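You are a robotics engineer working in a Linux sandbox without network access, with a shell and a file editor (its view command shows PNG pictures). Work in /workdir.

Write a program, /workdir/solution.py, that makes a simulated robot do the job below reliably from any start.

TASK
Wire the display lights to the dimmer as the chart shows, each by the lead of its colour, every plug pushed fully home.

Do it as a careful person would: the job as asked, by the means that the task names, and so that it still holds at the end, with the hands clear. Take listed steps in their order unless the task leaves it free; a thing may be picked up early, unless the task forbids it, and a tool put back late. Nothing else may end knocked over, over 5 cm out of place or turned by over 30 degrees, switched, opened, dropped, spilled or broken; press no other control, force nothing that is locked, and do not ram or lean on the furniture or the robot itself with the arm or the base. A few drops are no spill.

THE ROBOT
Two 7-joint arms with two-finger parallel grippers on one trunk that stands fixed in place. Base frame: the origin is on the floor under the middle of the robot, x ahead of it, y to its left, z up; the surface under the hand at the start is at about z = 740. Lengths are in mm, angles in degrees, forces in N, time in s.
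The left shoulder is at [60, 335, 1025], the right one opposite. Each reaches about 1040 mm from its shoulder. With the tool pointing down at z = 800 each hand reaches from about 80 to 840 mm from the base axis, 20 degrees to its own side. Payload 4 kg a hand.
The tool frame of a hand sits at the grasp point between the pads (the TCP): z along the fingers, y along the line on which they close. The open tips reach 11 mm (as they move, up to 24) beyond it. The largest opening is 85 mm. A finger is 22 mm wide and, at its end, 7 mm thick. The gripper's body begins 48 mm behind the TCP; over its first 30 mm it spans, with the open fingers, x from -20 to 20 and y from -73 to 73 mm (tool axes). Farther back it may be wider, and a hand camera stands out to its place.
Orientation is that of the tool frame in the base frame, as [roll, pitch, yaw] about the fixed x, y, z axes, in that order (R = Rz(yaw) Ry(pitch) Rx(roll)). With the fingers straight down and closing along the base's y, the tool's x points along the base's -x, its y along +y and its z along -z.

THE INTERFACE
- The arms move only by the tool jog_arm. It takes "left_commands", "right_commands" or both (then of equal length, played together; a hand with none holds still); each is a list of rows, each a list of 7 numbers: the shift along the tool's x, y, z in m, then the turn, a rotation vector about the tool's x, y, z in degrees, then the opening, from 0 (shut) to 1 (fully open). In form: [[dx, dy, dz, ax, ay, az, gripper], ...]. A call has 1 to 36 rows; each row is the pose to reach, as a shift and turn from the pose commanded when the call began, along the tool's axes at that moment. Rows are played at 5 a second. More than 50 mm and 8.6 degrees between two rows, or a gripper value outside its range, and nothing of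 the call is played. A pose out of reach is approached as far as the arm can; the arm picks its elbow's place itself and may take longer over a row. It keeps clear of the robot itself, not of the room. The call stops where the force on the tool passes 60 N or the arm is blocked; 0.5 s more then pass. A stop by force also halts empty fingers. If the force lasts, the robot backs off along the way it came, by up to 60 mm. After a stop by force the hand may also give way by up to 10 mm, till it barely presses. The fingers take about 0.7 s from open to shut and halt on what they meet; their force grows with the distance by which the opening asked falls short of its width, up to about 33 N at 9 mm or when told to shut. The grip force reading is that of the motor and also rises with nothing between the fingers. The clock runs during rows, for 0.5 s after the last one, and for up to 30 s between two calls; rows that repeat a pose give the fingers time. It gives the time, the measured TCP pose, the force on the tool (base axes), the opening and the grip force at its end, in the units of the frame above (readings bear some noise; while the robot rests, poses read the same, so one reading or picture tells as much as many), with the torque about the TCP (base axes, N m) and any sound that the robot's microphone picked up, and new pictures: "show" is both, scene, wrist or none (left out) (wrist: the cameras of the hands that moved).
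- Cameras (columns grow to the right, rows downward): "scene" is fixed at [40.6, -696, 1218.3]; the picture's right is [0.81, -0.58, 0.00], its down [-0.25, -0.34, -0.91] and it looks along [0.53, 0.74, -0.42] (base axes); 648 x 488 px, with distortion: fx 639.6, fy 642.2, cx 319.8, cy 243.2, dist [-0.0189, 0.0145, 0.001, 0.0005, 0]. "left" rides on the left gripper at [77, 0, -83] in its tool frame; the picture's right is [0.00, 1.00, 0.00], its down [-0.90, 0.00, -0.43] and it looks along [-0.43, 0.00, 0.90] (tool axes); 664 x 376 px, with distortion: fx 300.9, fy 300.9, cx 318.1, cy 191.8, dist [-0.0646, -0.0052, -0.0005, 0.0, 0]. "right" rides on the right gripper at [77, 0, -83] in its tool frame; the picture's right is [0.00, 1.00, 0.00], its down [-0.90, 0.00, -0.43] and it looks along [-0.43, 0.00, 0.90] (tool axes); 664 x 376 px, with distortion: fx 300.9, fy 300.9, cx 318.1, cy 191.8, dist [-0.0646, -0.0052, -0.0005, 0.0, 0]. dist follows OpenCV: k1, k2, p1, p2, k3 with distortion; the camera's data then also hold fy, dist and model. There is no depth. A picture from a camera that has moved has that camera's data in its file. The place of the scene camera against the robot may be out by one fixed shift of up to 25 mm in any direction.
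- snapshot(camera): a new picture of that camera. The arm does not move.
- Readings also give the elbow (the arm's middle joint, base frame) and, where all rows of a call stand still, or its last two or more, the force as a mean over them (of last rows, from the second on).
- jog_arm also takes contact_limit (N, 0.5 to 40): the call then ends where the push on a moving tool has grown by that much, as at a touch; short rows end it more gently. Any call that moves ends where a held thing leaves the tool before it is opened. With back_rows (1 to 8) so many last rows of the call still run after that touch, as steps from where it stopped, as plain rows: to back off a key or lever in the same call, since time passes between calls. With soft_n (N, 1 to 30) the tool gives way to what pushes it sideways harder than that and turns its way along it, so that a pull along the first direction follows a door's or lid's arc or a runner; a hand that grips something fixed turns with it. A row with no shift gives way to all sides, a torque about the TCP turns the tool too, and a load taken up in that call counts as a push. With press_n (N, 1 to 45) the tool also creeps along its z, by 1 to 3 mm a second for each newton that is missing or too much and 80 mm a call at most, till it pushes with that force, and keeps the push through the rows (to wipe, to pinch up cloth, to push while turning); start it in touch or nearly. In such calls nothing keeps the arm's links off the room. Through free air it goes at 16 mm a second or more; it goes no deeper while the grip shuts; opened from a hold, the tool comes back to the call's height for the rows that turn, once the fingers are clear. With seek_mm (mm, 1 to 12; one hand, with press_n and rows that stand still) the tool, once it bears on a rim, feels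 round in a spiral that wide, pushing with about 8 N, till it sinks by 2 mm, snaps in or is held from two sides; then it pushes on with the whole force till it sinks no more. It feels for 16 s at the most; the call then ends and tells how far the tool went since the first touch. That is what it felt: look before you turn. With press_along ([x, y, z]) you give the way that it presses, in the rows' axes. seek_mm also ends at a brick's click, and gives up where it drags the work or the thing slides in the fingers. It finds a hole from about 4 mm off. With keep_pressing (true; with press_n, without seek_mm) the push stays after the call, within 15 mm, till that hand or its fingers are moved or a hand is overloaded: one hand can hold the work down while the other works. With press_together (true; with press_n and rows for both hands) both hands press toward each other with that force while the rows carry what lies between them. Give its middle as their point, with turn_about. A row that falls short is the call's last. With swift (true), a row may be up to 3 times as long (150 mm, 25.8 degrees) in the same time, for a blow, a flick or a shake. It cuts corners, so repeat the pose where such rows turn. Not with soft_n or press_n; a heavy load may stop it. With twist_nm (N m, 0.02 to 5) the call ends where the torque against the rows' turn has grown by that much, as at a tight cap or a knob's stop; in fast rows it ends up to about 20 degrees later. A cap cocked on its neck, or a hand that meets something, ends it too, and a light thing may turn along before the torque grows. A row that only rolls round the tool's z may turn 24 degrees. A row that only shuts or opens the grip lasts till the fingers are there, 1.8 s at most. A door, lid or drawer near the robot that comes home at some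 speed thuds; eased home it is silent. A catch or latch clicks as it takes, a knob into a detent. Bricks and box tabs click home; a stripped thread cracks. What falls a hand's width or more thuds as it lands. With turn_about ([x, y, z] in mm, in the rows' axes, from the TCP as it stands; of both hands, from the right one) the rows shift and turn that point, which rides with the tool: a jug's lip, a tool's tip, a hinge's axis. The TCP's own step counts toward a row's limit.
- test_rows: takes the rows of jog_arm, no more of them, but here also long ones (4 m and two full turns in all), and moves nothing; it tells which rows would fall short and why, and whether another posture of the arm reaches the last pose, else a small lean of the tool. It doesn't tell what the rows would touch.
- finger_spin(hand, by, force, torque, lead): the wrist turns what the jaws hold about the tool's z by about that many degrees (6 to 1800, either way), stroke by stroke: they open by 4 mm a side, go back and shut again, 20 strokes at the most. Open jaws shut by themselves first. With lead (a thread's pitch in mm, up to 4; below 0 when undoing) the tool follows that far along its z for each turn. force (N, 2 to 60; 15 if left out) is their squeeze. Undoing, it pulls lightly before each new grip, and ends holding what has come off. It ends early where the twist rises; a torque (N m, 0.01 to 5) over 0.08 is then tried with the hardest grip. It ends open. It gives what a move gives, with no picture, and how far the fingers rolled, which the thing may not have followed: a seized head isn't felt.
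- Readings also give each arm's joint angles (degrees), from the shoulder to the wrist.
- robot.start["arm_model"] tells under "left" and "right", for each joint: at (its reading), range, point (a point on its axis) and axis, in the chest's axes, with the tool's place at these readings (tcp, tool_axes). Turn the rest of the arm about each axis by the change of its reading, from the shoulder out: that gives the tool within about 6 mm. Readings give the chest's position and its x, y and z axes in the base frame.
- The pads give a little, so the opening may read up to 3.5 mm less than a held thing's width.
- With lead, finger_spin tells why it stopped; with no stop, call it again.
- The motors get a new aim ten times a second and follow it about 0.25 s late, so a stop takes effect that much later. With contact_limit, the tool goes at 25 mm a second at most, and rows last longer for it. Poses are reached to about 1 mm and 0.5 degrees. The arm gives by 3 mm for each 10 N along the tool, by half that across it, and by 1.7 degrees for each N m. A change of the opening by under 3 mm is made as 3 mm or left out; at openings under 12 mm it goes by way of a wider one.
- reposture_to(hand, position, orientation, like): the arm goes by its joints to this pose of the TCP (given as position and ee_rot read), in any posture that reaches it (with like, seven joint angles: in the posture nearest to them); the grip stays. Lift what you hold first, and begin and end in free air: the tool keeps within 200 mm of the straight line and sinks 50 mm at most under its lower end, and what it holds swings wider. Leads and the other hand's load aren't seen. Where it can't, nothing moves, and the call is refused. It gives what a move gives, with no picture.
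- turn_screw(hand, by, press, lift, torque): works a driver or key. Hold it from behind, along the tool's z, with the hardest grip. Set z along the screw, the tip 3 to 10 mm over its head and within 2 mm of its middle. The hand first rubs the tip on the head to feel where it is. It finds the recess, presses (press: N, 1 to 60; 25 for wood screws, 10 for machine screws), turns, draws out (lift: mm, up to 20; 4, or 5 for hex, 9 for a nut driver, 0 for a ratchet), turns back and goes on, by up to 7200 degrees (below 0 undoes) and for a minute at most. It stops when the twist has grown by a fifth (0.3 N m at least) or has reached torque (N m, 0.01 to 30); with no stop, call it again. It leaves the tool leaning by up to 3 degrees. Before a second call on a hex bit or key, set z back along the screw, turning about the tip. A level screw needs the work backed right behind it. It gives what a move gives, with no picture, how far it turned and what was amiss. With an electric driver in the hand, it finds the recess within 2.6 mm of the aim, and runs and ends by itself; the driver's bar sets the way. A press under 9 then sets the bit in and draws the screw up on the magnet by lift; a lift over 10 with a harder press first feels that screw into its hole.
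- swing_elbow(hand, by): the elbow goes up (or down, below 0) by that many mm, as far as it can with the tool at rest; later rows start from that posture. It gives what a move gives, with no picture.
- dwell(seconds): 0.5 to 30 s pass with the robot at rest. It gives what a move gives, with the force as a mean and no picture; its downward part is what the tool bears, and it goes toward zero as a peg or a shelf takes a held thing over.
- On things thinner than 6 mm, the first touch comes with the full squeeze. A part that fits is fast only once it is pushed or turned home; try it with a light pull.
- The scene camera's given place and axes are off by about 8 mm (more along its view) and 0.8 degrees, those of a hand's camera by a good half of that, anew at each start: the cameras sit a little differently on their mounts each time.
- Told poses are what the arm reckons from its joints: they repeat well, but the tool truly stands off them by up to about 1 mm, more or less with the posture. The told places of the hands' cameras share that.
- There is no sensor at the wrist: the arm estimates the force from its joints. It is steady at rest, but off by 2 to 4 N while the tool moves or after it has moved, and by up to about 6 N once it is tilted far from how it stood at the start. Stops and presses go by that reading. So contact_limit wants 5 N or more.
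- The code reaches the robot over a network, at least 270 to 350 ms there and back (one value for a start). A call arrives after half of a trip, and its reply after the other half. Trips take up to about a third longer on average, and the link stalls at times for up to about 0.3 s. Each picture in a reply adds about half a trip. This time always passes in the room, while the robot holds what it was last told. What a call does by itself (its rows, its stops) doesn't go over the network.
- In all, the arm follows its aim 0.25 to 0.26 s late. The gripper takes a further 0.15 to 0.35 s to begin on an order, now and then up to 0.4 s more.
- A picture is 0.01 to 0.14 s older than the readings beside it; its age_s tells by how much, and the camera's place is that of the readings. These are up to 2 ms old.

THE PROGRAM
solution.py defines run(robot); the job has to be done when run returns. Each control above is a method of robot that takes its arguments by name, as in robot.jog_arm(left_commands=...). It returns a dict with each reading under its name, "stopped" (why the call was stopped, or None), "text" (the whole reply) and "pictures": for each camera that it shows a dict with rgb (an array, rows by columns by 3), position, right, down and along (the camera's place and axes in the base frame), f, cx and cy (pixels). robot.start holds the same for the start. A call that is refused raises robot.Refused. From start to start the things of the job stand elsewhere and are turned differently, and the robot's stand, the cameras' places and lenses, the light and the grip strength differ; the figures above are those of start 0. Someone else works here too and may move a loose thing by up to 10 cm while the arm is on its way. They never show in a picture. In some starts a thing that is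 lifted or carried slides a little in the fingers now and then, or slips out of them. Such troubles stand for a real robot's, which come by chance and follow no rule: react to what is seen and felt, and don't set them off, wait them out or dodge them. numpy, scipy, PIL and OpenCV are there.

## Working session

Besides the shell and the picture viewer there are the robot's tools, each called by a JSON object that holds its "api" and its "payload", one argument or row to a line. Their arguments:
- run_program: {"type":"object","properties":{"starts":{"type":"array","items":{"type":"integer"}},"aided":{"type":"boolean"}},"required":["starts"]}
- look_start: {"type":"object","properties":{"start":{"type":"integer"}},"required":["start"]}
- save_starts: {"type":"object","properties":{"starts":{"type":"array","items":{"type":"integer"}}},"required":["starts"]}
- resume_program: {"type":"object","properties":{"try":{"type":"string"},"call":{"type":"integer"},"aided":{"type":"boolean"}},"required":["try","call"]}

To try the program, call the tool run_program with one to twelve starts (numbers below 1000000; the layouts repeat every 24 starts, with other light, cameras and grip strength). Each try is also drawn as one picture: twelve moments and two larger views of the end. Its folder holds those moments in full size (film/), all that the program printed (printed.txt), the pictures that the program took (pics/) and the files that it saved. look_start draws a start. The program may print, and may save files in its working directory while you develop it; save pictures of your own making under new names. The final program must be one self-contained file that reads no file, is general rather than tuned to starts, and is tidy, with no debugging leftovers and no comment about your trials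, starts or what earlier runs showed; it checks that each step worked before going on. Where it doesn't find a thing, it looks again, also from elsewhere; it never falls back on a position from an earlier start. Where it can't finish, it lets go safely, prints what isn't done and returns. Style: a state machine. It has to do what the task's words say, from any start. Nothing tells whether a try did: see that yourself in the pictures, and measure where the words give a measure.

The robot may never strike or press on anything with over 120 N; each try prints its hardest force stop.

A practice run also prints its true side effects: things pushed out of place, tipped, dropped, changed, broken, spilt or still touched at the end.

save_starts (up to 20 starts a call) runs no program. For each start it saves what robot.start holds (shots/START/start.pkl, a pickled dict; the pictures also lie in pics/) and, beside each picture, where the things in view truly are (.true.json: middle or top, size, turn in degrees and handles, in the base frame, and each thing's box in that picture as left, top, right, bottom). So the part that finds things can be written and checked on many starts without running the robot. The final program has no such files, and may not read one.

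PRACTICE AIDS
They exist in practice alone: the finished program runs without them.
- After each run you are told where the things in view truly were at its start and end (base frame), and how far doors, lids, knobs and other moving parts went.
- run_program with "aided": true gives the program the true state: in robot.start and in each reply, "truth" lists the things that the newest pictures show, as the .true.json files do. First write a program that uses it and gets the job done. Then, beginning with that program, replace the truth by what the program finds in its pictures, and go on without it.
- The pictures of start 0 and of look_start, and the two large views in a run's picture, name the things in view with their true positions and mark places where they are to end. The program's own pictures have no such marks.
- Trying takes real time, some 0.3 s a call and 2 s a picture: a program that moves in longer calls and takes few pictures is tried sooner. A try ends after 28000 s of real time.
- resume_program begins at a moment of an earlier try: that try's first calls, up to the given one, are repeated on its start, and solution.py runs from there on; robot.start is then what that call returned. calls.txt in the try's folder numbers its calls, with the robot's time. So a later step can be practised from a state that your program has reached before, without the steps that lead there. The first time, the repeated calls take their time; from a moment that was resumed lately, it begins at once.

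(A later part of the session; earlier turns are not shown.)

```bash
cd /workdir && cat src/50_planning.py src/60_arms.py
```

```text
# ---------------------------------------------------------------------------
# Planning of grasps, and of places at which to lay a plug down
# ---------------------------------------------------------------------------

GRIP_SHIFT = -4.0                   # at best the pads hold a plug this far ahead of its middle
CARRY_HEIGHT = 85.0                 # of a carried plug, above the table
TURNING_ROOM = 110.0                # a hand this far from the row can turn freely
TRAIL = 120.0                       # a plug that is held by its cord is taken to trail at most this far from the fingers


@lru_cache(maxsize=None)
def gripper_points(opening):
    """Points all over the fingers, the gripper's body and its camera, in the tool's axes."""
    parts = [*finger_parts(opening), box((-45, 45), (-45, 45), (-200, -80)), box((-62, 0), (-30, 30), (-200, -100)),
             box((40, 104), (-27, 27), (-125, -58))]
    points = [a + (b - a) * share for part in parts for a, b in itertools.combinations(part, 2)
              for share in np.linspace(0, 1, 5)]
    return np.unique(np.round(points), axis=0)


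def gripper_is_clear(tool, opening, row, seated):
    """Whether the gripper keeps off the boxes, what stands on them, and the plugs that are home."""
    x, y, z = row.local(tool.apply(gripper_points(opening))).T
    hits = ((x > -3) & (z < 64)) | ((x > 20) & (z < 225))
    for pose in seated:
        hits |= (x > -42) & (np.abs(y - row.local(pose.p)[1]) < 11) & (np.abs(z - SOCKET_HEIGHT) < 9)
    return not hits.any()


@dataclass(eq=False)
class Grasp:
    hand: str
    piece: Piece
    shift: float                    # along the piece, from its middle
    lean: float = 0.0
    about: float = 0.0              # 180 with the camera ahead of the piece

    @property
    def opening(self):
        return self.piece.width + (10.0 if self.piece.is_plug else 12.0)

    @cached_property
    def point(self):
        return self.piece.pose.apply([self.shift, 0.0, 0.0])

    @cached_property
    def plug_pose(self):
        """The plug that is moved. Held by its cord, it is taken to trail straight ahead of the fingers."""
        pose = self.piece.pose
        return pose.shifted(pose.R[:, 0] * min(self.piece.arc, TRAIL) + UP * (PLUG_HEIGHT - self.piece.height) / 2)

    @cached_property
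    def pinched(self):
        """The area of stray cord that would come between the pads."""
        return self.piece.stray_area(self.shift, 12, self.piece.width / 2 + (1.5 if self.piece.is_plug else 6.0))

    @cached_property
    def trodden(self):
        """The area of stray cord under and between the fingers."""
        return self.piece.stray_area(self.shift, 13, self.opening / 2 + 9)

    @cached_property
    def tool(self):
        """The tool's pose: its tips just off the table, or just above a cord that lies beside the plug."""
        axes = tool_axes(self.piece.pose.yaw + self.about, self.lean)
        lowest = (finger_parts(self.piece.width)[0] @ axes.T)[:, 2].min()
        clearance = 4.5 if self.piece.is_plug and self.trodden > 8 else 1.3
        return Pose(self.point + axes[:, 2] * (clearance - self.piece.height / 2 - lowest) / axes[2, 2], axes)

    @property
    def is_in_reach(self):
        return in_reach(self.hand, self.tool) and in_reach(self.hand, self.tool.shifted(UP * CARRY_HEIGHT))

    def inserts(self, seat):
        """Whether a plug that is held like this can be pushed into this seat."""
        return (self.piece.is_plug and GRIP_SHIFT - 5 <= self.shift <= GRIP_SHIFT and self.lean >= 0
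                and not self.about and self.pinched < 8
                and in_reach(self.hand, seat @ self.piece.pose.inverse() @ self.tool))

    @property
    def awkwardness(self):
        hold = abs(self.shift - GRIP_SHIFT) / 25 if self.piece.is_plug else 0.5 + self.piece.arc / 70
        blocked = self.trodden > 125 or self.piece.stray_area(self.shift, 11, self.opening / 2 + 7, bulky=True) > 10
        return (hold + abs(self.lean) / 30 + self.about / 300 + self.pinched / 8 + self.trodden / 100 + 4.0 * blocked
                + 4.0 * max(0.8 - self.piece.score, 0.0) + 0.4 * self.piece.hangs * (SIDE[self.hand] * self.point[1] < 0))

    def likeness(self, other):
        """How much this grasp should be shunned because the other one has led to nothing."""
        distance = np.linalg.norm(other.point - self.point)
        if other.piece.colour != self.piece.colour or distance > 26:
            return 0.0
        return 0.8 + 1.0 * (distance < 8) + 0.6 * (other.hand == self.hand and other.about == self.about)


def grasps_of(piece):
    """All the ways of taking a piece that are worth a thought."""
    shifts = (GRIP_SHIFT, GRIP_SHIFT - 5, 4.0, 12.0, 18.0, -14.0, -18.0) if piece.is_plug else (0.0,)
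    leans = (0.0, 10.0, 20.0, -15.0) if piece.is_plug else (0.0, 15.0, -15.0)
    return [Grasp(hand, piece, shift, lean, about)
            for hand in HANDS for shift in shifts for lean in leans for about in (0.0, 180.0)]


def would_curl(plug, plugs, socket, sockets):
    """Whether a lead would get a loop in it: it lies smoothly if its left plug goes to its left socket."""
    leftward = sum(each.pose.R[:, 1] for each in plugs)
    left_plug = max(plugs, key=lambda each: each.pose.p @ leftward)
    return (plug is left_plug) != (socket is max(sockets, key=lambda each: each.along))


def is_handy(plug_pose, seat):
    """Whether one of the hands can take a plug from this pose straight to its seat."""
    grips = [Pose(np.array([GRIP_SHIFT, 0.0, 0.0]), tool_axes(0.0, lean)).nudged([0, 0, -20, 0, 0, 0])
             for lean in (0.0, 10.0, 20.0)]
    return any(in_reach(hand, seat @ grip) and in_reach(hand, plug_pose @ grip, spare=35.0)
               for hand in HANDS for grip in grips)


def resting_places(now, arc, row, sockets, sights, anchors, used):
    """Poses at which to lay a held plug, the best first: near by, clear of other leads and within its lead's length.

    A plug that is held by its cord, `arc` behind it, only follows well when it is drawn straight back.
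    """
    steps = lattice(np.arange(-240.0, -99.0, 20.0), np.arange(sockets[-1].along - 60, sockets[0].along + 61, 20.0),
                    (PLUG_HEIGHT / 2,), (0, 25, -25, 50, -50, 90, -90, 135, -135))
    places = places_around(row, steps + [0.0, 0.0, 0.0, now.yaw - row.yaw])
    around = lattice(np.arange(-28.0, 29.0, 3.0), np.arange(-27.0, 28.0, 3.0), (-3,))
    clutter = np.max([rate(sight.view, sight.clutter, (around, np.full(len(around), 9.0)), places)
                      for sight in sights], 0)
    moved = (places[:, :2] - now.p[:2]) @ [1, 1j] / np.exp(1j * np.radians(places[:, 3]))
    costs = clutter / 30 + np.abs(moved) / 100 + np.abs(steps[:, 3]) / 60
    if arc:
        costs += (np.abs(moved.imag) + 2 * np.maximum(moved.real + 50, 0)) * arc / 3000
    fingers = placed(np.array([[-min(arc, TRAIL), 0.0, 0.0]]), places)[:, 0]
    costs += sum(np.maximum(np.linalg.norm(fingers - pose.p, axis=1) - 0.72 * (LEAD_LENGTH - arc), 0) / 4 for pose in anchors)
    costs += sum(1.0 * (np.linalg.norm(places[:, :3] - pose.p, axis=1) < 30) for pose in used)
    return [pose_at(place) for place in places[np.argsort(costs)[:600]]]


# ---------------------------------------------------------------------------
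# The arms
# ---------------------------------------------------------------------------

WORKING_POSTURE = [-40.0, 22.0, -70.0, 88.0, -160.0, -85.0, -25.0]


class Arms:
    """Moves the hands by poses in the base frame and keeps the newest readings."""

    def __init__(self, robot):
        self.robot, self.reply = robot, robot.start
        self.openings = {hand: FULL_OPENING for hand in HANDS}
        self.mounts = {hand: level_pose(np.zeros(3), 0.0) for hand in HANDS}
        self.views, self.heard = {}, set()

    def pose(self, hand):
        axes = Rotation.from_euler("xyz", self.reply[hand + "_ee_rot"], degrees=True).as_matrix()
        return Pose(np.array(self.reply[hand + "_position"], float), axes)

    def width(self, hand):
        return float(self.reply[hand + "_gripper_width"])

    def joints(self, hand):
        return np.array(self.reply[hand + "_joint angles"], float)

    def is_at(self, hand, pose, distance=3.0, angle=3.0):
        step = self.pose(hand).step_to(pose)
        return np.linalg.norm(step[:3]) < distance and np.linalg.norm(step[3:]) < angle

    def call(self, control, **orders):
        """Calls one of the robot's controls; tells whether it ran to its end."""
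        try:
            self.reply = reply = getattr(self.robot, control)(**orders)
        except self.robot.Refused:
            return False
        self.heard |= {sound for sound in ("snap", "pop") if sound in str(reply.get("heard"))}
        for hand, picture in (reply.get("pictures") or {}).items():
            if hand in HANDS:
                self.views[hand] = View(picture, hand, self.pose(hand), self.width(hand), self.mounts)
        return not reply.get("stopped")

    def rows(self, hand, poses):
        steps = [self.pose(hand).step_to(pose) for pose in poses]
        opening = self.openings[hand] / FULL_OPENING
        return [[*map(float, step[:3] / 1000), *map(float, step[3:]), opening] for step in steps]

    def path(self, hand, waypoints, stride):
        """Poses from the present one through the waypoints, close enough together for rows."""
        poses, here = [], self.pose(hand)
        for waypoint in waypoints:
            swing = facing(hand, waypoint) - facing(hand, here)
            rest = Rotation.from_matrix(here.R.T @ turn("z", -swing) @ waypoint.R).as_rotvec()
            angle = abs(swing) + np.degrees(np.linalg.norm(rest))
            count = int(max(np.linalg.norm(waypoint.p - here.p) / stride, angle / 7.8)) + 1
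            poses += [Pose(here.p + (waypoint.p - here.p) * share,
                           turn("z", swing * share) @ here.R @ Rotation.from_rotvec(rest * share).as_matrix())
                      for share in np.arange(1, count + 1) / count]
            here = waypoint
        return poses

    def move(self, stride=45.0, look=False, limit=None, **waypoints):
        """Takes one or both hands through their waypoints; tells whether nothing stopped them."""
        paths = {hand: self.path(hand, poses, stride) for hand, poses in waypoints.items()}
        length = max(map(len, paths.values())) + 1
        paths = {hand: poses + poses[-1:] * (length - len(poses)) for hand, poses in paths.items()}
        for first in range(0, length, 22):
            orders = {hand + "_commands": self.rows(hand, poses[first:first + 22]) for hand, poses in paths.items()}
            if limit:
                orders["contact_limit"] = limit
            if look and first + 22 >= length:
                orders["show"] = "wrist"
            if not self.call("jog_arm", **orders):
                return False
        return True

    def go(self, hand, *waypoints, **options):
        return self.move(**{hand: waypoints}, **options)

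    def feel(self, hand, goal, force, stride):
        """Goes toward a pose until the tool meets something with this force, and leaves no push on it."""
        if self.go(hand, goal, stride=stride, limit=force):
            here = self.pose(hand)
            if np.linalg.norm(here.p - goal.p) > 3.0:
                self.go(hand, here.shifted(here.p - goal.p))

    def tow(self, hand, *waypoints, force):
        """Carries a lead along; where it is caught, the hand goes back a little to leave it slack."""
        start = self.pose(hand)
        if self.go(hand, *waypoints, limit=force):
            return True
        back = start.p - self.pose(hand).p
        self.go(hand, self.pose(hand).shifted(back * 20.0 / max(np.linalg.norm(back), 20.0)), stride=10.0)
        return False

    def stay(self, hand, **options):
        """Rows that stand still, for the fingers to move or for a press."""
        rows = [[0.0] * 6 + [self.openings[hand] / FULL_OPENING]] * 4
        return self.call("jog_arm", **{hand + "_commands": rows}, **options)

    def set_opening(self, hand, opening):
        self.openings[hand] = opening
        self.stay(hand)

    def in_working_posture(self, hand):
        joints = self.joints(hand)
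        return joints[1] > 0 and joints[2] < 30 and joints[4] < 0 and joints[5] < 0

    def take_working_posture(self, hand, pose):
        """Goes to this pose with the elbow out and the wrist turned over, so that the tool can turn both ways."""
        angles = Rotation.from_matrix(pose.R).as_euler("xyz", degrees=True)
        self.call("reposture_to", hand=hand, position=pose.p.tolist(), orientation=angles.tolist(), like=WORKING_POSTURE)
```

```bash
cd /workdir && sed -n 1,260p src/70_job.py
```

```text
# ---------------------------------------------------------------------------
# The job, as a state machine: each state is a method that returns the next.
# ---------------------------------------------------------------------------

TRAVEL_HEIGHT = TABLE + 225.0       # of an empty hand's TCP: above all that stands in the row
HOVER = 70.0                        # of the last look before a grasp, above it
SEATED = 14.0                       # from the row's front to the middle of a plug that is home
RUN_UP = 17.0                       # a push begins this far from home
TOUCH, SNAG = 8.0, 14.0             # forces at which the fingers have met something, and a carried lead is caught
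EMPTY = 0.6                         # shut fingers that read less than this hold nothing
PUSHES = (28.0, 40.0)
MOST_ROUNDS = 45


@dataclass(eq=False)
class Move:
    """What is to be done with one plug: put into its socket, or laid where it can be taken better."""
    grasp: Grasp
    socket: Socket
    direct: bool
    in_socket: bool = False         # it only needs another push
    held: Pose = None               # the plug, in the tool's axes
    width: float = 0.0              # of what the fingers shut on

    @property
    def hand(self):
        return self.grasp.hand

    @property
    def on_edge(self):
        """Whether a flat plug was taken as it stood on its narrow side."""
        return self.grasp.piece.width > PLUG_HEIGHT and abs(self.width - PLUG_HEIGHT) < 1.3

    def tool_for(self, plug_pose):
        return plug_pose @ self.held.inverse()


class Job:
    def __init__(self, robot):
        self.arms = Arms(robot)
        self.row, self.depth, self.row_views, self.sockets, self.wiring = None, 0.0, [], [], {}
        self.sights, self.pieces, self.move, self.doubtful = [], [], None, {}
        self.tries, self.failed_grasps, self.used_places = Counter(), [], []

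    def note(self, *words):
        getattr(self.arms.robot, "note", lambda *a: None)(*words)

    def run(self):
        state = self.take_posture
        while state:
            self.tries[state.__name__] += 1
            self.note("STATE", state.__name__)
            state = state()

    # ----- getting to know the room -----

    def take_posture(self):
        places = [(420, 300, 1080, 0), (450, 335, 1120, -20), (400, 250, 1060, -30), (380, 380, 1100, 20)]
        x, y, z, yaw = places[(self.tries["take_posture"] - 1) % len(places)]
        poses = {hand: Pose(np.array([x, SIDE[hand] * y, z], float), tool_axes(SIDE[hand] * yaw)) for hand in HANDS}
        self.arms.move(**{hand: [pose] for hand, pose in poses.items()})
        for hand in HANDS:
            if not self.arms.in_working_posture(hand):
                self.arms.take_working_posture(hand, poses[hand])
        if all(map(self.arms.in_working_posture, HANDS)):
            return self.locate_row
        return self.take_posture if self.tries["take_posture"] < 8 else self.finish

    def locate_row(self):
        x, y, lean = [(360, 190, 12), (300, 250, 10), (440, 160, 15)][self.tries["locate_row"] - 1]
        self.arms.move(look=True, **{hand: [camera_over([x, SIDE[hand] * y, 1150], 0, lean)] for hand in HANDS})
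        self.row = find_row(self.arms.views.values())
        if self.row:
            return self.measure_sockets
        return self.locate_row if self.tries["locate_row"] < 3 else self.finish

    def measure_sockets(self):
        again = self.tries["measure_sockets"] - 1
        distance, drop = 215 + 25 * again, 42 - 3 * again
        for hand in HANDS:
            side = SIDE[hand]
            self.park(OTHER[hand])
            for along, yaw, lean in ((400, 0, 22), (280, 0, 22), (150, 0, 22), (130, -32, 18), (60, 32, 18), (10, 0, 10)):
                aim = self.row.apply([0.0, side * (along + 45 * again), SOCKET_HEIGHT])
                yaw = self.row.yaw + side * yaw
                sight = turn("z", yaw) @ turn("y", drop + (22 - lean) * 0.8)[:, 0]
                self.row_views.append(self.look(hand, aim - distance * sight, yaw, lean))
        self.row, self.sockets = measure_row(self.row, self.row_views, self.arms.mounts)
        self.note("row", self.row.p.round(1), round(self.row.yaw, 2), [(s.kind[0], round(float(s.along), 1), len(s.sightings)) for s in self.sockets])
        if len(self.sockets) == 8:
            return self.read_chart
        return self.measure_sockets if again < 2 else self.finish

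    def read_chart(self):
        views = [("right", -80, -30, 450, 28), ("left", -80, 30, 450, 28), ("right", -40, -110, 400, 35),
                 ("left", -40, 110, 400, 35), ("right", -130, 0, 400, 38), ("left", -130, 0, 500, 22)]
        hand, ahead, aside, height, lean = views[self.tries["read_chart"] - 1]
        self.park(OTHER[hand])
        view = self.look(hand, self.row.apply([ahead, self.middle + aside, height]), self.row.yaw, lean)
        wiring, match = read_wiring(view, self.row, self.sockets)
        self.note("chart", round(match, 2), {c: [round(s.along - self.middle) for s in ss] for c, ss in wiring.items()})
        if match > 0.8 - 0.03 * (self.tries["read_chart"] - 1):
            self.wiring = wiring
            return self.survey
        return self.read_chart if self.tries["read_chart"] < len(views) else self.finish

    # ----- one plug after the other -----

    def survey(self):
        """Looks over the whole table with both hands, and from another place after each setback."""
        if self.tries["survey"] > MOST_ROUNDS:
            return self.finish
        if all(socket.filled for socket in self.sockets) or "pop" in self.arms.heard:
            return self.inspect
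        back, apart = [(195, 170), (140, 200), (240, 165), (180, 280)][self.tries["setback"] % 4]
        self.arms.openings.update(left=FULL_OPENING, right=FULL_OPENING)
        self.arms.move(look=True, **{hand: [within_reach(hand, camera_over(
            self.row.apply([-back, self.middle + SIDE[hand] * apart, 370.0]), self.row.yaw, -9))] for hand in HANDS})
        self.depth = max(self.depth, table_depth(self.arms.views.values(), self.row))
        self.sights = [self.sight(hand) for hand in HANDS]
        self.pieces = [piece for colour in self.wiring for piece in self.pieces_of(colour)]
        self.note("plugs", " ".join("%s %d,%d,%d %.2f" % (p.colour[:3], *p.pose.p[:2], p.pose.yaw, p.score) for p in self.pieces if p.is_plug))
        return self.choose

    def choose(self):
        self.move = self.best_move(self.pieces)
        if self.move is None:
            self.tries["setback"] += 1
            return self.inspect
        self.tries["approach"] = 0
        return self.approach

    def approach(self):
        """Hovers over the piece and looks again: it may lie otherwise than it seemed, or have been moved."""
        arms, hand, piece = self.arms, self.move.hand, self.move.grasp.piece
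        grasp = self.move.grasp
        self.note("move", hand, piece.colour, piece.pose.p[:2].round(), round(piece.pose.yaw), "arc", piece.arc, "shift", grasp.shift, "lean", grasp.lean, "about", grasp.about, "pin", grasp.pinched, "trod", grasp.trodden, "direct", self.move.direct, round(self.move.socket.along - self.middle))
        if not self.hover():
            return self.give_up_grasp
        sight = self.sight(hand)
        if piece.is_plug:
            seen = [plug for plug in sight.plugs(piece.colour, piece.width)
                    if np.linalg.norm(plug.pose.p - piece.pose.p) < 30][:1]
            seen += [part for plug in seen for part in follow_cord([sight], plug, 100.0)[::2]]
        else:
            seen = sight.cord_near(piece)
        self.note("seen", len(seen), [(p.pose.p.round(1).tolist(), round(p.pose.yaw, 1), round(p.score, 2)) for p in seen[:1]])
        move = self.best_move(seen, planned=self.move)
        if move is None:
            return self.give_up_grasp
        self.move = move
        leeway = (12.0 if move.direct else 24.0) * self.tries["approach"] ** 0.5
        if move.hand == hand and arms.is_at(hand, move.grasp.tool.shifted(UP * HOVER), leeway, leeway):
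            return self.grip
        return self.approach if self.tries["approach"] < 3 else self.give_up_grasp

    def grip(self):
        arms, move = self.arms, self.move
        hand, grasp, tool = move.hand, move.grasp, move.grasp.tool
        arms.openings[hand] = grasp.opening
        arms.go(hand, tool.shifted(UP * 22))
        arms.feel(hand, tool, TOUCH, stride=4.5)
        self.note("grip", "arc", grasp.piece.arc, "shift", grasp.shift, "lean", grasp.lean, "pin", grasp.pinched, "trod", grasp.trodden, "direct", self.move.direct, "short", round(arms.pose(hand).p[2] - tool.p[2], 1))
        if not arms.is_at(hand, tool, 4.5, 4.0):
            return self.give_up_grasp
        move.held = tool.at_height(arms.pose(hand).p[2]).inverse() @ grasp.plug_pose
        arms.set_opening(hand, 0.0)
        move.width = arms.width(hand)
        self.note("gripped", move.width)
        fits = abs(move.width - grasp.piece.width) < 1.3 if grasp.piece.is_plug else EMPTY < move.width < 6.0
        if move.in_socket:
            move.socket.filled = move.width > CORD_WIDTH + 3
        if not (fits or move.on_edge):
            return self.give_up_grasp
        move.direct = move.direct and fits
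        return self.push if move.in_socket else self.haul if grasp.piece.hangs else self.lift

    def give_up_grasp(self):
        self.note("give up", self.arms.reply["stopped"])
        self.failed_grasps.append(self.move.grasp)
        self.tries["setback"] += 1
        self.let_go()
        self.retreat(OTHER[self.move.hand])
        return self.survey

    def haul(self):
        """Draws a hanging plug onto the table: its cord is raised over the lead's other plug and laid down to one side."""
        arms, hand, grasp = self.arms, self.move.hand, self.move.grasp
        start, seat = arms.pose(hand), self.seated(self.wiring[grasp.piece.colour])[0]
        radius = 0.85 * np.linalg.norm(grasp.point - seat.p)
        self.note("haul", round(radius))
        way = [seat.apply(radius * turn("z", 180.0 - SIDE[hand] * swing) @ turn("y", -rise)[:, 0])
               for swing, rise in ((0, 25), (0, 50), (0, 72), (60, 45), (62, 10))]
        self.failed_grasps.append(grasp)
        arms.tow(hand, *[within_reach(hand, start.shifted(point - grasp.point)) for point in way], force=SNAG)
        arms.feel(hand, self.off_the_row(arms.pose(hand)).at_height(start.p[2] + 5.0), TOUCH, stride=5.0)
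        return self.release

    def lift(self):
        """Draws the plug out from under whatever lies on its front, and raises it clear of the other leads."""
        arms, move = self.arms, self.move
        grasp, start = move.grasp, arms.pose(move.hand)
        draw = 15.0 if move.direct else 35.0 if grasp.shift <= 0 else 0.0
        drawn = start.shifted(UP * 5 - grasp.piece.pose.R[:, 0] * draw)
        if not gripper_is_clear(drawn, grasp.opening, self.row, self.seated(self.sockets)):
            drawn = start.shifted(UP * 5)
        lifted = self.off_the_row(drawn.shifted(UP * ((CARRY_HEIGHT if move.direct else 38.0) - 11.0)))
        if arms.tow(move.hand, drawn, lifted, force=SNAG) and self.is_holding() and move.direct:
            return self.carry
        return self.lay_down

    def carry(self):
        if self.arms.tow(self.move.hand, self.before_socket(), force=SNAG) and self.is_holding():
            self.tries["search"] = 0
            return self.align
        return self.lay_down

    def align(self):
        """Brings the plug down in front of its socket."""
        arms, hand = self.arms, self.move.hand
        if arms.go(hand, self.tool_at(45.0).shifted(UP * 12), self.tool_at(RUN_UP + 1), stride=20.0):
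            arms.go(hand, self.tool_at(RUN_UP))
        return self.push if self.is_holding() and arms.is_at(hand, self.tool_at(RUN_UP)) else self.withdraw

    def push(self):
        """Pushes the plug in until it snaps home; harder if it has entered but not snapped."""
        arms, hand = self.arms, self.move.hand
        arms.heard.discard("snap")
        for force in PUSHES:
            arms.feel(hand, self.tool_at(-force), force, stride=(self.gap() + force) / 20)
            self.note("pushed", force, "gap", round(self.gap(), 1), "off", self.row.R.T.dot(arms.pose(hand).p - self.tool_at(0).p).round(1), sorted(arms.heard), arms.reply["stopped"] and arms.reply["stopped"][:30], arms.reply[hand + "_force"])
            if self.has_snapped() or self.gap() > 7.0 or not self.is_holding():
                break
        if self.has_snapped() or self.move.in_socket:
            self.move.socket.filled = True
            return self.release
        return self.search if self.is_holding() and not self.tries["search"] else self.withdraw

    def search(self):
        """Feels round for the socket's mouth with the plug's tip."""
        arms, hand = self.arms, self.move.hand
        arms.go(hand, self.tool_at(RUN_UP), stride=5.0)
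        arms.feel(hand, self.tool_at(-5.0), 6.0, stride=2.0)
        arms.stay(hand, press_n=PUSHES[-1], press_along=(self.row.R[:, 0] @ arms.pose(hand).R).tolist(), seek_mm=5.0)
        self.note("sought", "gap", round(self.gap(), 1), "off", self.row.R.T.dot(arms.pose(hand).p - self.tool_at(0).p).round(1), sorted(arms.heard), arms.reply["stopped"], arms.reply[hand + "_force"])
        self.move.socket.filled = self.has_snapped()
        return self.release if self.move.socket.filled else self.withdraw

    def withdraw(self):
        arms, hand = self.arms, self.move.hand
        self.tries[hand, self.move.socket] += 1
        arms.go(hand, arms.pose(hand).shifted(-self.row.R[:, 0] * 30), stride=5.0)
        if self.is_holding():
            arms.tow(hand, self.before_socket(), force=SNAG)
        return self.lay_down

    def lay_down(self):
        """Lays the plug on a clear part of the table, from where it will be taken anew."""
        arms, move = self.arms, self.move
        hand = move.hand
```

```bash
cd /workdir && sed -n 260,490p src/70_job.py; cat dev/ex9.py; cat dev/main.py; cat dev/recorder.py; cat tools/mk.sh
```

```text
        hand = move.hand
        if arms.width(hand) < EMPTY:
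            self.note("lost", arms.width(hand), arms.reply["stopped"])
            return self.release
        self.note("lay", arms.width(hand), arms.reply["stopped"])
        place = self.resting_place()
        self.note("place", place.p.round(), round(place.yaw))
        self.failed_grasps.append(move.grasp)
        self.used_places.append(place)
        tool = move.tool_for(place)
        if not arms.tow(hand, tool.at_height(arms.pose(hand).p[2]), force=SNAG):
            tool = arms.pose(hand).at_height(tool.p[2])
        if move.on_edge and self.is_holding():
            tool = self.rolled_over(tool)
            arms.go(hand, tool.shifted(UP * 25))
        arms.feel(hand, tool.shifted(UP * 0.5), TOUCH, stride=5.0)
        return self.release

    def release(self):
        arms, move = self.arms, self.move
        lost_at_socket = not self.is_holding() and self.gap() < 50.0
        if move.socket.filled:
            arms.set_opening(move.hand, move.grasp.opening)
            self.retreat(move.hand)
        else:
            self.let_go()
        return self.inspect if lost_at_socket else self.survey

    # ----- the end -----

    def inspect(self):
        """Looks at all sockets from above, for plugs that stand out, are missing, or are there unknown to it."""
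        self.doubtful = {}
        self.arms.heard.discard("pop")
        for hand, sockets in zip(HANDS, (self.sockets[:4], self.sockets[:3:-1])):
            self.park(OTHER[hand])
            self.arms.openings[hand] = FULL_OPENING
            for socket in sockets:
                view = self.look(hand, self.row.apply([-115.0, socket.along, 270.0]), self.row.yaw, 5.0)
                colour, width, seat = self.colour_of(socket), PLUG_WIDTH[socket.kind], self.seat(socket)
                out = standing_out(view, colour, width, seat)
                self.note("inspect", colour, socket.filled, out and round(out, 1))
                if (out is None or out > 2.5) if socket.filled else out is not None:
                    pose = seat.nudged([-np.clip(out or 0.0, 0.0, 9.0), 0, 0, 0, 0, 0])
                    self.doubtful[socket] = Piece(colour, width, pose, 1.0, Sight(view, self.row, self.depth, []))
            self.retreat(hand)
        if any(self.tries[socket] < 2 for socket in self.doubtful):
            return self.reseat
        return self.finish if all(socket.filled for socket in self.sockets) else self.survey

    def reseat(self):
        """Takes hold of a doubtful plug in its socket, to push it once more or to feel that it isn't there."""
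        socket = min(self.doubtful, key=self.tries.__getitem__)
        self.tries[socket] += 1
        grasps = [Grasp(hand, self.doubtful[socket], GRIP_SHIFT, lean) for lean in (0.0, 10.0, 20.0) for hand in HANDS]
        grasp = max(grasps, key=lambda grasp: (grasp.is_in_reach, -grasp.lean, SIDE[grasp.hand] * grasp.point[1]))
        self.move = Move(grasp, socket, direct=True, in_socket=True)
        return self.grip if self.hover() else self.give_up_grasp

    def finish(self):
        for hand in HANDS:
            self.park(hand)
        if not self.wiring:
            print("Not done: no lead is plugged in, as the sockets and the chart could not be made out.")
        for colour, sockets in self.wiring.items():
            for socket, name in zip(sockets, ("the dimmer", "its light")):
                if not socket.filled:
                    print(f"Not done: the {colour} lead is not plugged into {name}.")
                elif socket in self.doubtful:
                    print(f"Not sure: the {colour} lead was pushed into {name}, but does not look fully home.")

    # ----- sockets -----

    @property
    def middle(self):
        return np.mean([socket.along for socket in self.sockets])

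    def colour_of(self, socket):
        return next(colour for colour, sockets in self.wiring.items() if socket in sockets)

    def seat(self, socket):
        """The pose of a plug that is home in this socket."""
        return self.row @ level_pose([-SEATED, socket.along, SOCKET_HEIGHT], 0.0)

    def seated(self, sockets):
        return [self.seat(socket) for socket in sockets if socket.filled]

    # ----- the hands -----

    def look(self, hand, position, yaw, lean):
        self.arms.go(hand, within_reach(hand, camera_over(position, yaw, lean)), look=True)
        return self.arms.views[hand]

    def sight(self, hand):
        return Sight(self.arms.views[hand], self.row, self.depth, self.seated(self.sockets))

    def raised(self, hand, pose):
        return within_reach(hand, pose.at_height(max(pose.p[2], TRAVEL_HEIGHT)))

    def retreat(self, hand):
        """Draws a hand back along its fingers and up to the height at which it travels."""
        here = self.arms.pose(hand)
        if here.p[2] < TRAVEL_HEIGHT - 5:
            drawn = here.nudged([0, 0, -30, 0, 0, 0])
            self.arms.go(hand, drawn, self.raised(hand, Pose(drawn.p, tool_axes(tool_yaw(here)))))

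    def let_go(self):
        """Spreads the fingers as they rise from among the leads, so that nothing wedges between them or clings to them."""
        arms, hand, seated = self.arms, self.move.hand, self.seated(self.sockets)
        for rise in (25.0, 45.0, 55.0):
            here = arms.pose(hand)
            if here.p[2] > TABLE + 140.0:
                break
            opening = next((wide for wide in (70.0, 45.0) if gripper_is_clear(here, wide, self.row, seated)), self.move.grasp.opening)
            if opening > arms.openings[hand]:
                arms.set_opening(hand, opening)
            if not arms.go(hand, within_reach(hand, here.nudged([0, 0, -rise, 0, 0, 0])), limit=TOUCH):
                self.note("tangled", arms.reply[hand + "_force"])
                arms.go(hand, self.off_the_row(arms.pose(hand).shifted(self.row.R[:, 0] * 30)), limit=TOUCH)
        self.retreat(hand)

    def park(self, hand):
        parking = Pose(np.array([330.0, SIDE[hand] * 440.0, 1030.0]), tool_axes(0.0))
        if not self.arms.is_at(hand, parking):
            self.retreat(hand)
            self.arms.go(hand, parking)

    def hover(self):
        """Brings the hand over the planned grasp and takes a picture; tells whether it got there."""
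        arms, hand = self.arms, self.move.hand
        goal = self.move.grasp.tool.shifted(UP * HOVER)
        way = [goal]
        if not arms.is_at(hand, goal, 40.0, 25.0):
            self.park(OTHER[hand])
            way = [self.raised(hand, arms.pose(hand)), self.raised(hand, goal), goal]
        arms.openings[hand] = self.move.grasp.opening
        return arms.go(hand, *way, look=True) and arms.is_at(hand, goal, 8.0, 5.0)

    def off_the_row(self, tool):
        """This pose of the tool, drawn back from the row as far as is safe for turning."""
        return tool.shifted(-self.row.R[:, 0] * max(self.row.local(tool.p)[0] + TURNING_ROOM, 0.0))

    # ----- the held plug -----

    def is_holding(self):
        return max(self.move.width - 2.0, EMPTY) < self.arms.width(self.move.hand) < self.move.width + 2.0

    def tool_at(self, gap):
        """The tool's pose that has the held plug in line with its socket, this far from home."""
        return self.move.tool_for(self.seat(self.move.socket).shifted(-self.row.R[:, 0] * gap))

    def before_socket(self):
        return self.off_the_row(self.tool_at(0.0).shifted(UP * (CARRY_HEIGHT - SOCKET_HEIGHT)))

    def gap(self):
        return float((self.tool_at(0.0).p - self.arms.pose(self.move.hand).p) @ self.row.R[:, 0])

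    def has_snapped(self):
        return "snap" in self.arms.heard and self.gap() < 12.0

    def resting_place(self):
        """The best place that the hand can lay its plug at, if possible one that leads straight to the socket."""
        move, here = self.move, self.arms.pose(self.move.hand)
        now, seated = here @ move.held, self.seated(self.sockets)
        anchors = self.seated(self.wiring[move.grasp.piece.colour])
        fallback = None
        for place in resting_places(now, move.grasp.piece.arc, self.row, self.sockets, self.sights, anchors, self.used_places):
            tool = move.tool_for(place)
            if (-self.depth < self.row.local(tool.p)[0] < 10 - TURNING_ROOM and in_reach(move.hand, tool)
                    and abs(facing(move.hand, tool) - facing(move.hand, here)) < 140
                    and gripper_is_clear(tool, move.grasp.opening, self.row, seated)):
                if is_handy(place, self.seat(move.socket)):
                    return place
                fallback = fallback or place
        return fallback or level_pose([*now.p[:2], TABLE + PLUG_HEIGHT / 2], now.yaw)

    def rolled_over(self, tool):
        """This pose of the tool, rolled so far that a plug on its narrow side tips onto a broad one."""
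        self.tries["roll"] += 1
        plug = tool @ self.move.held
        tool = self.move.tool_for(plug.nudged([0, 0, 0, 45.0 * (-1) ** self.tries["roll"], 0, 0]))
        return tool.shifted(UP * (TABLE + 2.0 - tool.apply(gripper_points(self.move.grasp.opening))[:, 2].min()))

    # ----- choosing -----

    def pieces_of(self, colour):
        """The loose plugs of a lead, and the pieces of its cord by which they can be fetched."""
        sockets = self.wiring[colour]
        home = self.seated(sockets)
        if len(home) == 2:
            return []
        plugs = distinct(plug for sight in self.sights for plug in sight.plugs(colour, PLUG_WIDTH[sockets[0].kind]))
        plugs = plugs[:2 - len(home)]
        return (plugs + [piece for plug in plugs for piece in follow_cord(self.sights, plug, 180.0)[::2]]
                + [piece for seat in home for piece in far_end(self.sights, colour, seat)])

    def best_move(self, pieces, planned=None):
        """The cheapest move with any of these pieces that the gripper has room for."""
        moves = [Move(grasp, socket, grasp.inserts(self.seat(socket)))
                 for piece in pieces for grasp in grasps_of(piece) if grasp.is_in_reach
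                 for socket in ([planned.socket] if planned else self.wiring[piece.colour]) if not socket.filled]
        moves.sort(key=lambda move: self.cost(move) + (self.detour(move, planned) if planned else self.delay(move)))
        seated = self.seated(self.sockets)
        return next((move for move in moves if gripper_is_clear(move.grasp.tool, move.grasp.opening, self.row, seated)), None)

    def cost(self, move):
        misses = 0.5 * min(self.tries[move.hand, move.socket], 2)
        return move.grasp.awkwardness + sum(map(move.grasp.likeness, self.failed_grasps)) + (misses if move.direct else 1.5)

    def detour(self, move, planned):
        """The cost of changing a plan when the hand is already over the piece."""
        return (0.5 * (move.hand != planned.hand) + 0.5 * (move.grasp.about != planned.grasp.about)
                + np.linalg.norm(move.grasp.point - planned.grasp.point) / 80)

    def delay(self, move):
        """Plugs near the row go first, before other cords come to lie on them, and a lead that is begun is finished."""
        piece = move.grasp.piece
        plugs = [other for other in self.pieces if other.is_plug and other.colour == piece.colour]
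        distance = max((-self.row.local(plug.pose.p)[0] for plug in ([piece] if piece.is_plug else plugs)), default=200.0)
        begun = self.move is not None and self.move.grasp.piece.colour == piece.colour
        curls = piece.is_plug and len(plugs) == 2 and would_curl(piece, plugs, move.socket, self.wiring[piece.colour])
        return distance / 70 - 1.0 * begun + 1.0 * curls - 7.0 * (piece.hangs and not plugs)


def run(robot):
    Job(robot).run()


class DevJob(Job):
    dropped=None
    def survey(self):
        if self.arms.reply['time']>520: return self.finish
        if self.dropped and all(s.filled for s in self.wiring[self.dropped]):
            if self.tries['inspect']: return self.finish
            return self.inspect
        return super().survey()
    def lift(self):
        m=self.move; c=m.grasp.piece.colour; home=self.seated(self.wiring[c])
        if self.dropped or not home or not m.grasp.piece.is_plug: return super().lift()
        self.dropped=c; arms=self.arms; h=m.hand
        here=arms.pose(h); up=self.off_the_row(here.shifted(UP*60))
        goal=within_reach(h,Pose(np.array([max(self.row.p[0]-400,250),home[0].p[1]-SIDE[h]*30,TABLE+60]),tool_axes(SIDE[h]*-160)))
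        arms.go(h,up,goal,limit=14,look=True)
        self.note('tangled drop',arms.pose(h).p.round())
        arms.set_opening(h,80); arms.go(h,arms.pose(h).shifted(UP*100)); self.retreat(h)
        return self.survey
    def haul(self):
        r=super().haul(); self.arms.go(self.move.hand,self.arms.pose(self.move.hand),look=True); return r
def run(robot):
    robot=_Recorder(robot); job=DevJob(robot)
    try: job.run()
    finally:
        print({k:v for k,v in job.tries.items() if k in ('survey','haul','lay_down','give_up_grasp','withdraw','inspect','reseat','roll')})
        robot.save(); _pk.dump(((job.row.p,job.row.R) if job.row else None,{h:(m.p,m.R) for h,m in job.arms.mounts.items()},[(s.kind,s.along) for s in job.sockets]),open('cal2.pkl','wb'))

class DevJob(Job):
    def survey(self):
        if self.arms.reply['time']>1000 and not all(s.filled for s in self.sockets): return self.finish
        return super().survey()
def run(robot):
    robot=_Recorder(robot); job=DevJob(robot)
    try: job.run()
    finally:
        print({k:v for k,v in job.tries.items() if k in ('survey','lay_down','give_up_grasp','withdraw','inspect','reseat','roll','measure_sockets','read_chart')})
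        robot.save(); _pk.dump(((job.row.p,job.row.R) if job.row else None,{h:(m.p,m.R) for h,m in job.arms.mounts.items()},[(s.kind,s.along) for s in job.sockets]),open('cal2.pkl','wb'))


# ---- development only: records every call and reply ----
import pickle as _pk, time as _tm
class _Recorder:
    def __init__(s, robot):
        s._r = robot; s.Refused = robot.Refused; s.log = []; s.notes=[]; s.n=0
        s.start = robot.start; s._keep('start', {}, robot.start)
    def _keep(s, name, kw, reply):
        r = dict(reply); pics = {}
        for c, p in (r.get('pictures') or {}).items():
            p = dict(p); p['png'] = cv2.imencode('.png', np.asarray(p.pop('rgb')), [cv2.IMWRITE_PNG_COMPRESSION,1])[1]; pics[c] = p
        r['pictures'] = pics; r['_call'] = (name, kw); r['_n']=s.n; s.log.append(r)
    def __getattr__(s, name):
        def call(**kw):
            s.n+=1
            try: reply = getattr(s._r, name)(**kw)
            except s.Refused as e:
                s.notes.append((len(s.log)-1,'REFUSED %s %s'%(name,e))); raise
            s._keep(name, kw, reply); return reply
        return call
    def note(s,*a): s.notes.append((len(s.log)-1,' '.join(str(v) for v in a)))
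    def save(s):
        _pk.dump(s.log, open('log.pkl', 'wb'))
        open('notes.txt','w').write(''.join('%d %s\n'%n for n in s.notes))
#!/bin/sh
cd /workdir && cat src/*.py dev/recorder.py ${1:-dev/main.py} > solution.py && python -m py_compile solution.py && rm -rf __pycache__
```

```bash
cd /workdir; ls tools runs | head -120; cat src/35_chart.py
```

```text
runs:
002_start1
004_start0
005_start0
006_start0
007_start0
008_start0
009_start15
009_start18
009_start20
009_start21
009_start3
009_start8
010_start13
010_start3
011_start20
011_start3
012_start0
012_start21
012_start8
013_start0
013_start1
013_start10
013_start11
013_start2
013_start21
013_start3
013_start4
013_start5
013_start6
013_start7
013_start9
014_start3
015_start0
015_start1
015_start10
015_start3
015_start4
015_start5
015_start7
015_start9

tools:
brief.py
cal0.py
dump.py
lib.py
mk.sh
rect.py
sheet.py
stops.py
sub.py
t_cal.py
t_cord.py
t_edge.py
t_grip.py
t_held.py
t_plan.py
t_plug.py
t_seat.py
t_track.py
tile.py
times.py
# ---------------------------------------------------------------------------
# The chart. Each of its four lines has a bar in a lead's colour, between the
# number of a dimmer socket and the name of a light. These are matched with
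# the lettering over the sockets.
# ---------------------------------------------------------------------------

def bar_ends(share):
    """The two ends, the chart's left one first, of the largest level bar in a colour's share of a picture."""
    count, labels, stats, _ = cv2.connectedComponentsWithStats((share > 0.4).astype(np.uint8))
    bars = [k for k in range(1, count) if stats[k, 2] > max(50, 2.2 * stats[k, 3]) and stats[k, 4] > 3 * stats[k, 2]]
    if not bars:
        return None
    y, x = np.nonzero(labels == max(bars, key=lambda k: stats[k, 4]))
    ends = np.array([x.max(), x.min()], float)
    return np.c_[ends, np.polyval(np.polyfit(x, y, 1), ends)]


def chart_lines(view, row):
    """For each line of the chart, from the top: its colour, and a straightened picture of it, left to right."""
    behind = view.unhidden(3) * (row.local(view.table_points)[..., 0] > 130)
    ends = {colour: bar_ends(view.colours[colour] * behind) for colour in view.colours if colour != "black"}
    if any(found is None for found in ends.values()):
        return []
    colours, readings = sorted(ends, key=lambda colour: -ends[colour][:, 1].mean()), []
    for gap in range(4):
        order = colours[:gap] + ["black"] + colours[gap:]
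        corners = lattice([order.index(colour) for colour in colours], (0, 1))[:, ::-1]
        pixels = np.concatenate([ends[colour] for colour in colours])
        matrix = cv2.findHomography(corners, pixels)[0]
        if matrix is None:
            continue
        miss = np.abs(cv2.perspectiveTransform(corners[None], matrix)[0] - pixels).mean()
        strips = [cv2.warpPerspective(view.grey, matrix @ [[1 / 150, 0, -1.0], [0, 1 / 50, line - 0.6], [0, 0, 1]],
                                      (450, 60), flags=cv2.INTER_LINEAR | cv2.WARP_INVERSE_MAP) for line in range(4)]
        black = strips[gap][18:42, 170:280].min(0).max() / (np.median(strips[gap][:, 170:280]) + 0.01)
        readings.append((miss / 4 + black, list(zip(order, strips))))
    flaw, lines = min(readings, key=lambda reading: reading[0], default=(1.0, []))
    return lines if flaw < 0.85 else []


def lettering(socket, row, half_width):
    """The writing over a socket, dark on pale, from the view that faces it best."""
    view = min((view for view, _ in socket.sightings), key=lambda view: abs(row.local(view.pose.p)[1] - socket.along))
    ys = socket.along + np.arange(half_width, -half_width, -0.5)
    writing, bare = (view.sample(view.grey, grid(row, 0.0, ys, zs)).T for zs in (np.arange(57.0, 38.0, -0.5), (35, 36)))
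    return writing if writing.mean() < bare.mean() else -writing


def resemblance(writing, picture):
    """How well this writing, at whatever size, is found in a picture."""
    sizes = [(round(writing.shape[1] * scale), round(writing.shape[0] * scale * aspect))
             for scale in np.geomspace(0.45, 1.25, 20) for aspect in (0.8, 0.9, 1.0, 1.12, 1.25)]
    return max(cv2.matchTemplate(picture, cv2.resize(writing, size, interpolation=cv2.INTER_AREA),
                                 cv2.TM_CCOEFF_NORMED).max()
               for size in sizes if size[0] < picture.shape[1] and size[1] < picture.shape[0])


def read_wiring(view, row, sockets):
    """The dimmer's and the light's socket for each colour, and how well the worst name matched."""
    first = min(range(5), key=lambda k: sockets[k].along - sockets[k + 3].along)
    dimmer, lights = sockets[first:first + 4], sockets[:first] + sockets[first + 4:]
    lines = chart_lines(view, row)
    if not lines:
        return {}, 0.0
    numbers = np.array([[resemblance(lettering(socket, row, 7.0), strip[:, 116:148]) for socket in dimmer]
                        for _, strip in lines]) + 0.3 * np.eye(4)
    names = np.array([[resemblance(lettering(socket, row, 29.0), strip[:, 300:]) for socket in lights]
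                      for _, strip in lines])
    orders, each = list(itertools.permutations(range(4))), np.arange(4)
    choices = [(a, b) for a in orders for b in orders if all(dimmer[i].kind == lights[j].kind for i, j in zip(a, b))]
    if not choices:
        return {}, 0.0
    a, b = max(choices, key=lambda choice: numbers[each, choice[0]].sum() + names[each, choice[1]].sum())
    return {colour: (dimmer[i], lights[j]) for (colour, _), i, j in zip(lines, a, b)}, float(names[each, b].min())
```

```bash
cd /workdir && for r in runs/013_*; do echo $r $(tail -n 1 $r/printed.txt); done; cat tools/t_plan.py tools/brief.py tools/t_track.py; python tools/brief.py 015_start10 | cut -c1-220 | head -70
```

```text
runs/013_start0 {'measure_sockets': 1, 'read_chart': 1, 'survey': 14, 'lay_down': 5, 'inspect': 1}
runs/013_start1 {'measure_sockets': 1, 'read_chart': 1, 'survey': 30, 'lay_down': 6, 'give_up_grasp': 14, 'inspect': 2, 'reseat': 1}
runs/013_start10 {'measure_sockets': 1, 'read_chart': 1, 'survey': 15, 'withdraw': 1, 'lay_down': 3, 'give_up_grasp': 3, 'inspect': 1}
runs/013_start11 {'measure_sockets': 1, 'read_chart': 1, 'survey': 10, 'lay_down': 1, 'inspect': 1}
runs/013_start2 {'measure_sockets': 1, 'read_chart': 1, 'survey': 18, 'withdraw': 1, 'lay_down': 2, 'give_up_grasp': 6, 'inspect': 2, 'reseat': 1}
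runs/013_start21 {'measure_sockets': 1, 'read_chart': 1, 'survey': 16, 'lay_down': 7, 'withdraw': 2, 'inspect': 1}
runs/013_start3 {'measure_sockets': 1, 'read_chart': 1, 'survey': 16, 'give_up_grasp': 3, 'lay_down': 2, 'inspect': 3, 'reseat': 2, 'roll': 1}
runs/013_start4 {'measure_sockets': 1, 'read_chart': 1, 'survey': 15, 'lay_down': 4, 'give_up_grasp': 1, 'inspect': 2, 'reseat': 1}
runs/013_start5 {'measure_sockets': 1, 'read_chart': 1, 'survey': 13, 'lay_down': 3, 'give_up_grasp': 1, 'inspect': 1}
runs/013_start6 {'measure_sockets': 1, 'read_chart': 1, 'survey': 15, 'lay_down': 4, 'inspect': 3, 'reseat': 2}
runs/013_start7 {'measure_sockets': 1, 'read_chart': 1, 'survey': 11, 'lay_down': 2, 'inspect': 1}
runs/013_start9 {'measure_sockets': 1, 'read_chart': 1, 'survey': 16, 'lay_down': 3, 'give_up_grasp': 4, 'inspect': 1}
from lib import *
from t_cord import seats, draw, COL
import time
C=['blue','black','red','blue','yellow','black','red','yellow']
class R: start={}
ims=[]
for arg in sys.argv[1:]:
    run,ks=arg.split(':'); L=load(run); row,m,S=cal(run)
    for k in eval(ks+','):
        j=Job(R); j.row=row; j.sockets=S; j.arms.reply=L[k]
        j.wiring={c:tuple(sorted([s for s,cc in zip(S,C) if cc==c],key=lambda s:abs(s.along-j.middle))) for c in set(C)}
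        st=seats(L[k],row,S)
        for s in S: s.filled=any(np.linalg.norm(p.p-j.seat(s).p)<3 for _,p in st)
        t=time.time(); j.depth=287
        j.sights=[Sight(view(L[k],h,m),row,j.depth,j.seated(S)) for h in HANDS]
        j.pieces=[p for c in j.wiring for p in j.pieces_of(c)]; t1=time.time()
        mv=j.best_move(j.pieces); g=mv.grasp; t2=time.time()
        j.move=mv; mv.held=g.tool.inverse()@g.plug_pose
        j.arms.pose=lambda h: j.off_the_row(g.tool.shifted(UP*32-g.piece.pose.R[:,0]*35))
        pl=j.resting_place()
        print(run,k,'%.1f %.1f %.1f'%(t1-t,t2-t1,time.time()-t2),len(j.pieces),g.hand,g.piece.colour,g.piece.pose.p.round(),round(g.piece.pose.yaw),'arc',g.piece.arc,'sh',g.shift,'lean',g.lean,g.about,'pin',g.pinched,g.trodden,mv.direct,round(mv.socket.along-j.middle),'cost %.2f'%j.cost(mv),'place',pl.p.round(),round(pl.yaw))
        v=g.piece.sight.view; im=bgr(v)
        for part in finger_parts(g.opening)[::4]:
            q=v.project(g.tool.apply(part[1::2])); cv2.polylines(im,[cv2.convexHull(np.round(q).astype(np.int32))],True,(0,255,0),1)
        if not mv.direct: draw(im,v,Piece('red',12,pl,1,None),(255,255,255))
        ims.append(im[:300])
cv2.imwrite('view/a.png',tile(ims,2))
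import sys,re,glob
for run in sys.argv[1:]:
    out=[];cur=''
    for l in open(f'/workdir/runs/{run}/notes.txt'):
        k,t=l.rstrip().split(' ',1); w=t.split()
        if w[0]=='move':
            m=re.match(r'move (\w)\w+ (\w{3})\w* \[\s*(\S+?)\.\s+(\S+?)\.\s*\] (\S+) arc (\S+) shift (\S+) lean (\S+) about (\S+) pin (\d+) trod (\d+) direct (\w)\w+ (\S+)',t).groups()
            cur+=' | ' if cur else '%s '%k
            cur+='%s %s %s,%s,%s'%m[:5]+(' arc%d'%float(m[5]) if float(m[5]) else ' s%d'%float(m[6]))+(' L%d'%float(m[7]) if float(m[7]) else '')+(' A' if float(m[8]) else '')+(' D' if m[11]=='T' else ' i')+m[12]
        elif w[0]=='seen' and w[1]=='0': cur+=' UNSEEN'
        elif w[0]=='grip':
            d=dict(zip(w[1::2],w[2::2])); cur+=' >'+('arc%d'%float(d['arc']) if float(d['arc']) else 's%d'%float(d['shift']))+' p%s t%s %s h%s'%(d['pin'],d['trod'],d['direct'][0],d['short'])
        elif w[0]=='gripped': cur+=' w'+w[1]
        elif w[0] in('pushed','sought'): cur+=' %s gap%s%s'%(w[0][0].upper(),w[w.index('gap')+1],' SNAP' if 'snap' in t else ' off'+t[t.index('off [')+4:t.index(']')+1].replace('  ',' '))
        elif w[0]=='give': cur+=' GIVEUP'
        elif w[0]=='lost': cur+=' LOST'
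        elif w[0]=='lay': cur+=' lay'+('(snag)' if 'stopped' in t else '')
        elif w[0]=='place': cur+=t[5:].replace(' 746.','').replace('  ',' ').replace('.','')
        elif w[0]=='inspect':
            if w[2]=='False' and w[3]=='None': continue
            if w[3]=='None' or abs(float(w[3])+0.8)>1.2: cur+=' INSP %s %s %s'%tuple(w[1:])
        elif w[0] in('haul','tangled','freed'): cur+=' '+t.upper()
        elif w[0]=='STATE' and w[1] in('survey','finish') and cur:
            if not re.search(r'^[^|]* D\S+ >s-[49] p\d+ t\d+ T h\S+ w\S+ P gap\S+ SNAP$',cur): out.append(cur)
            cur=''
    print('==',run); print('\n'.join(out))
from lib import *
run,col=sys.argv[1:3]; L=load(run); N=notes(run); last=None
for i,r in enumerate(L):
    t=[(np.array(c).round().astype(int).tolist(),round(wrap(y)),round(tl)) for n,c,y,tl in tplugs(r) if n==col]
    if t and t!=last:
        st=[x for k,x in N if k<i and x.startswith('STATE')]
        print(i,st[-1][6:] if st else '',t); last=t
== 015_start10
34 l blu 525,-75,30 s-4 D320 >s-4 p0 t24 T h0.7 w15.9 TANGLED DROP [ 250. -111.  800.]
59 l yel 552,10,43 s-4 D-20 >s-4 p0 t0 T h0.4 w15.9 P gap7.5 off[-7.5 0.2 0.6] S gap-3.2 SNAP
75 l red 446,-168,-135 s-4 D60 >s12 p0 t111 F h-0.3 w11.9 lay [ 488 -180 ] -135
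90 l red 486,-180,-111 s-4 D60 >s-4 p0 t78 T h0.6 w11.9 lay [429 -60] -34
107 l red 518,-141,-76 s-4 D60 | r red 513,-126,107 s-4 D60 | r red 517,-144,-77 s-4 D60 GIVEUP
119 r red 503,-103,121 s-4 D-180 | r red 501,-106,-49 s4 i-180 | r red 515,-129,107 s-4 D-180 GIVEUP
130 r red 505,-104,119 s-4 D-180 | r red 501,-106,-49 s4 i-180 | r red 515,-130,107 s-4 D-180 GIVEUP
138 l red 505,-101,-49 s-4 D60 | l red 507,-110,116 s-18 A i60 >s4 p0 t53 F h0.0 w12.7 lay [ 508 -220 ] 106
```

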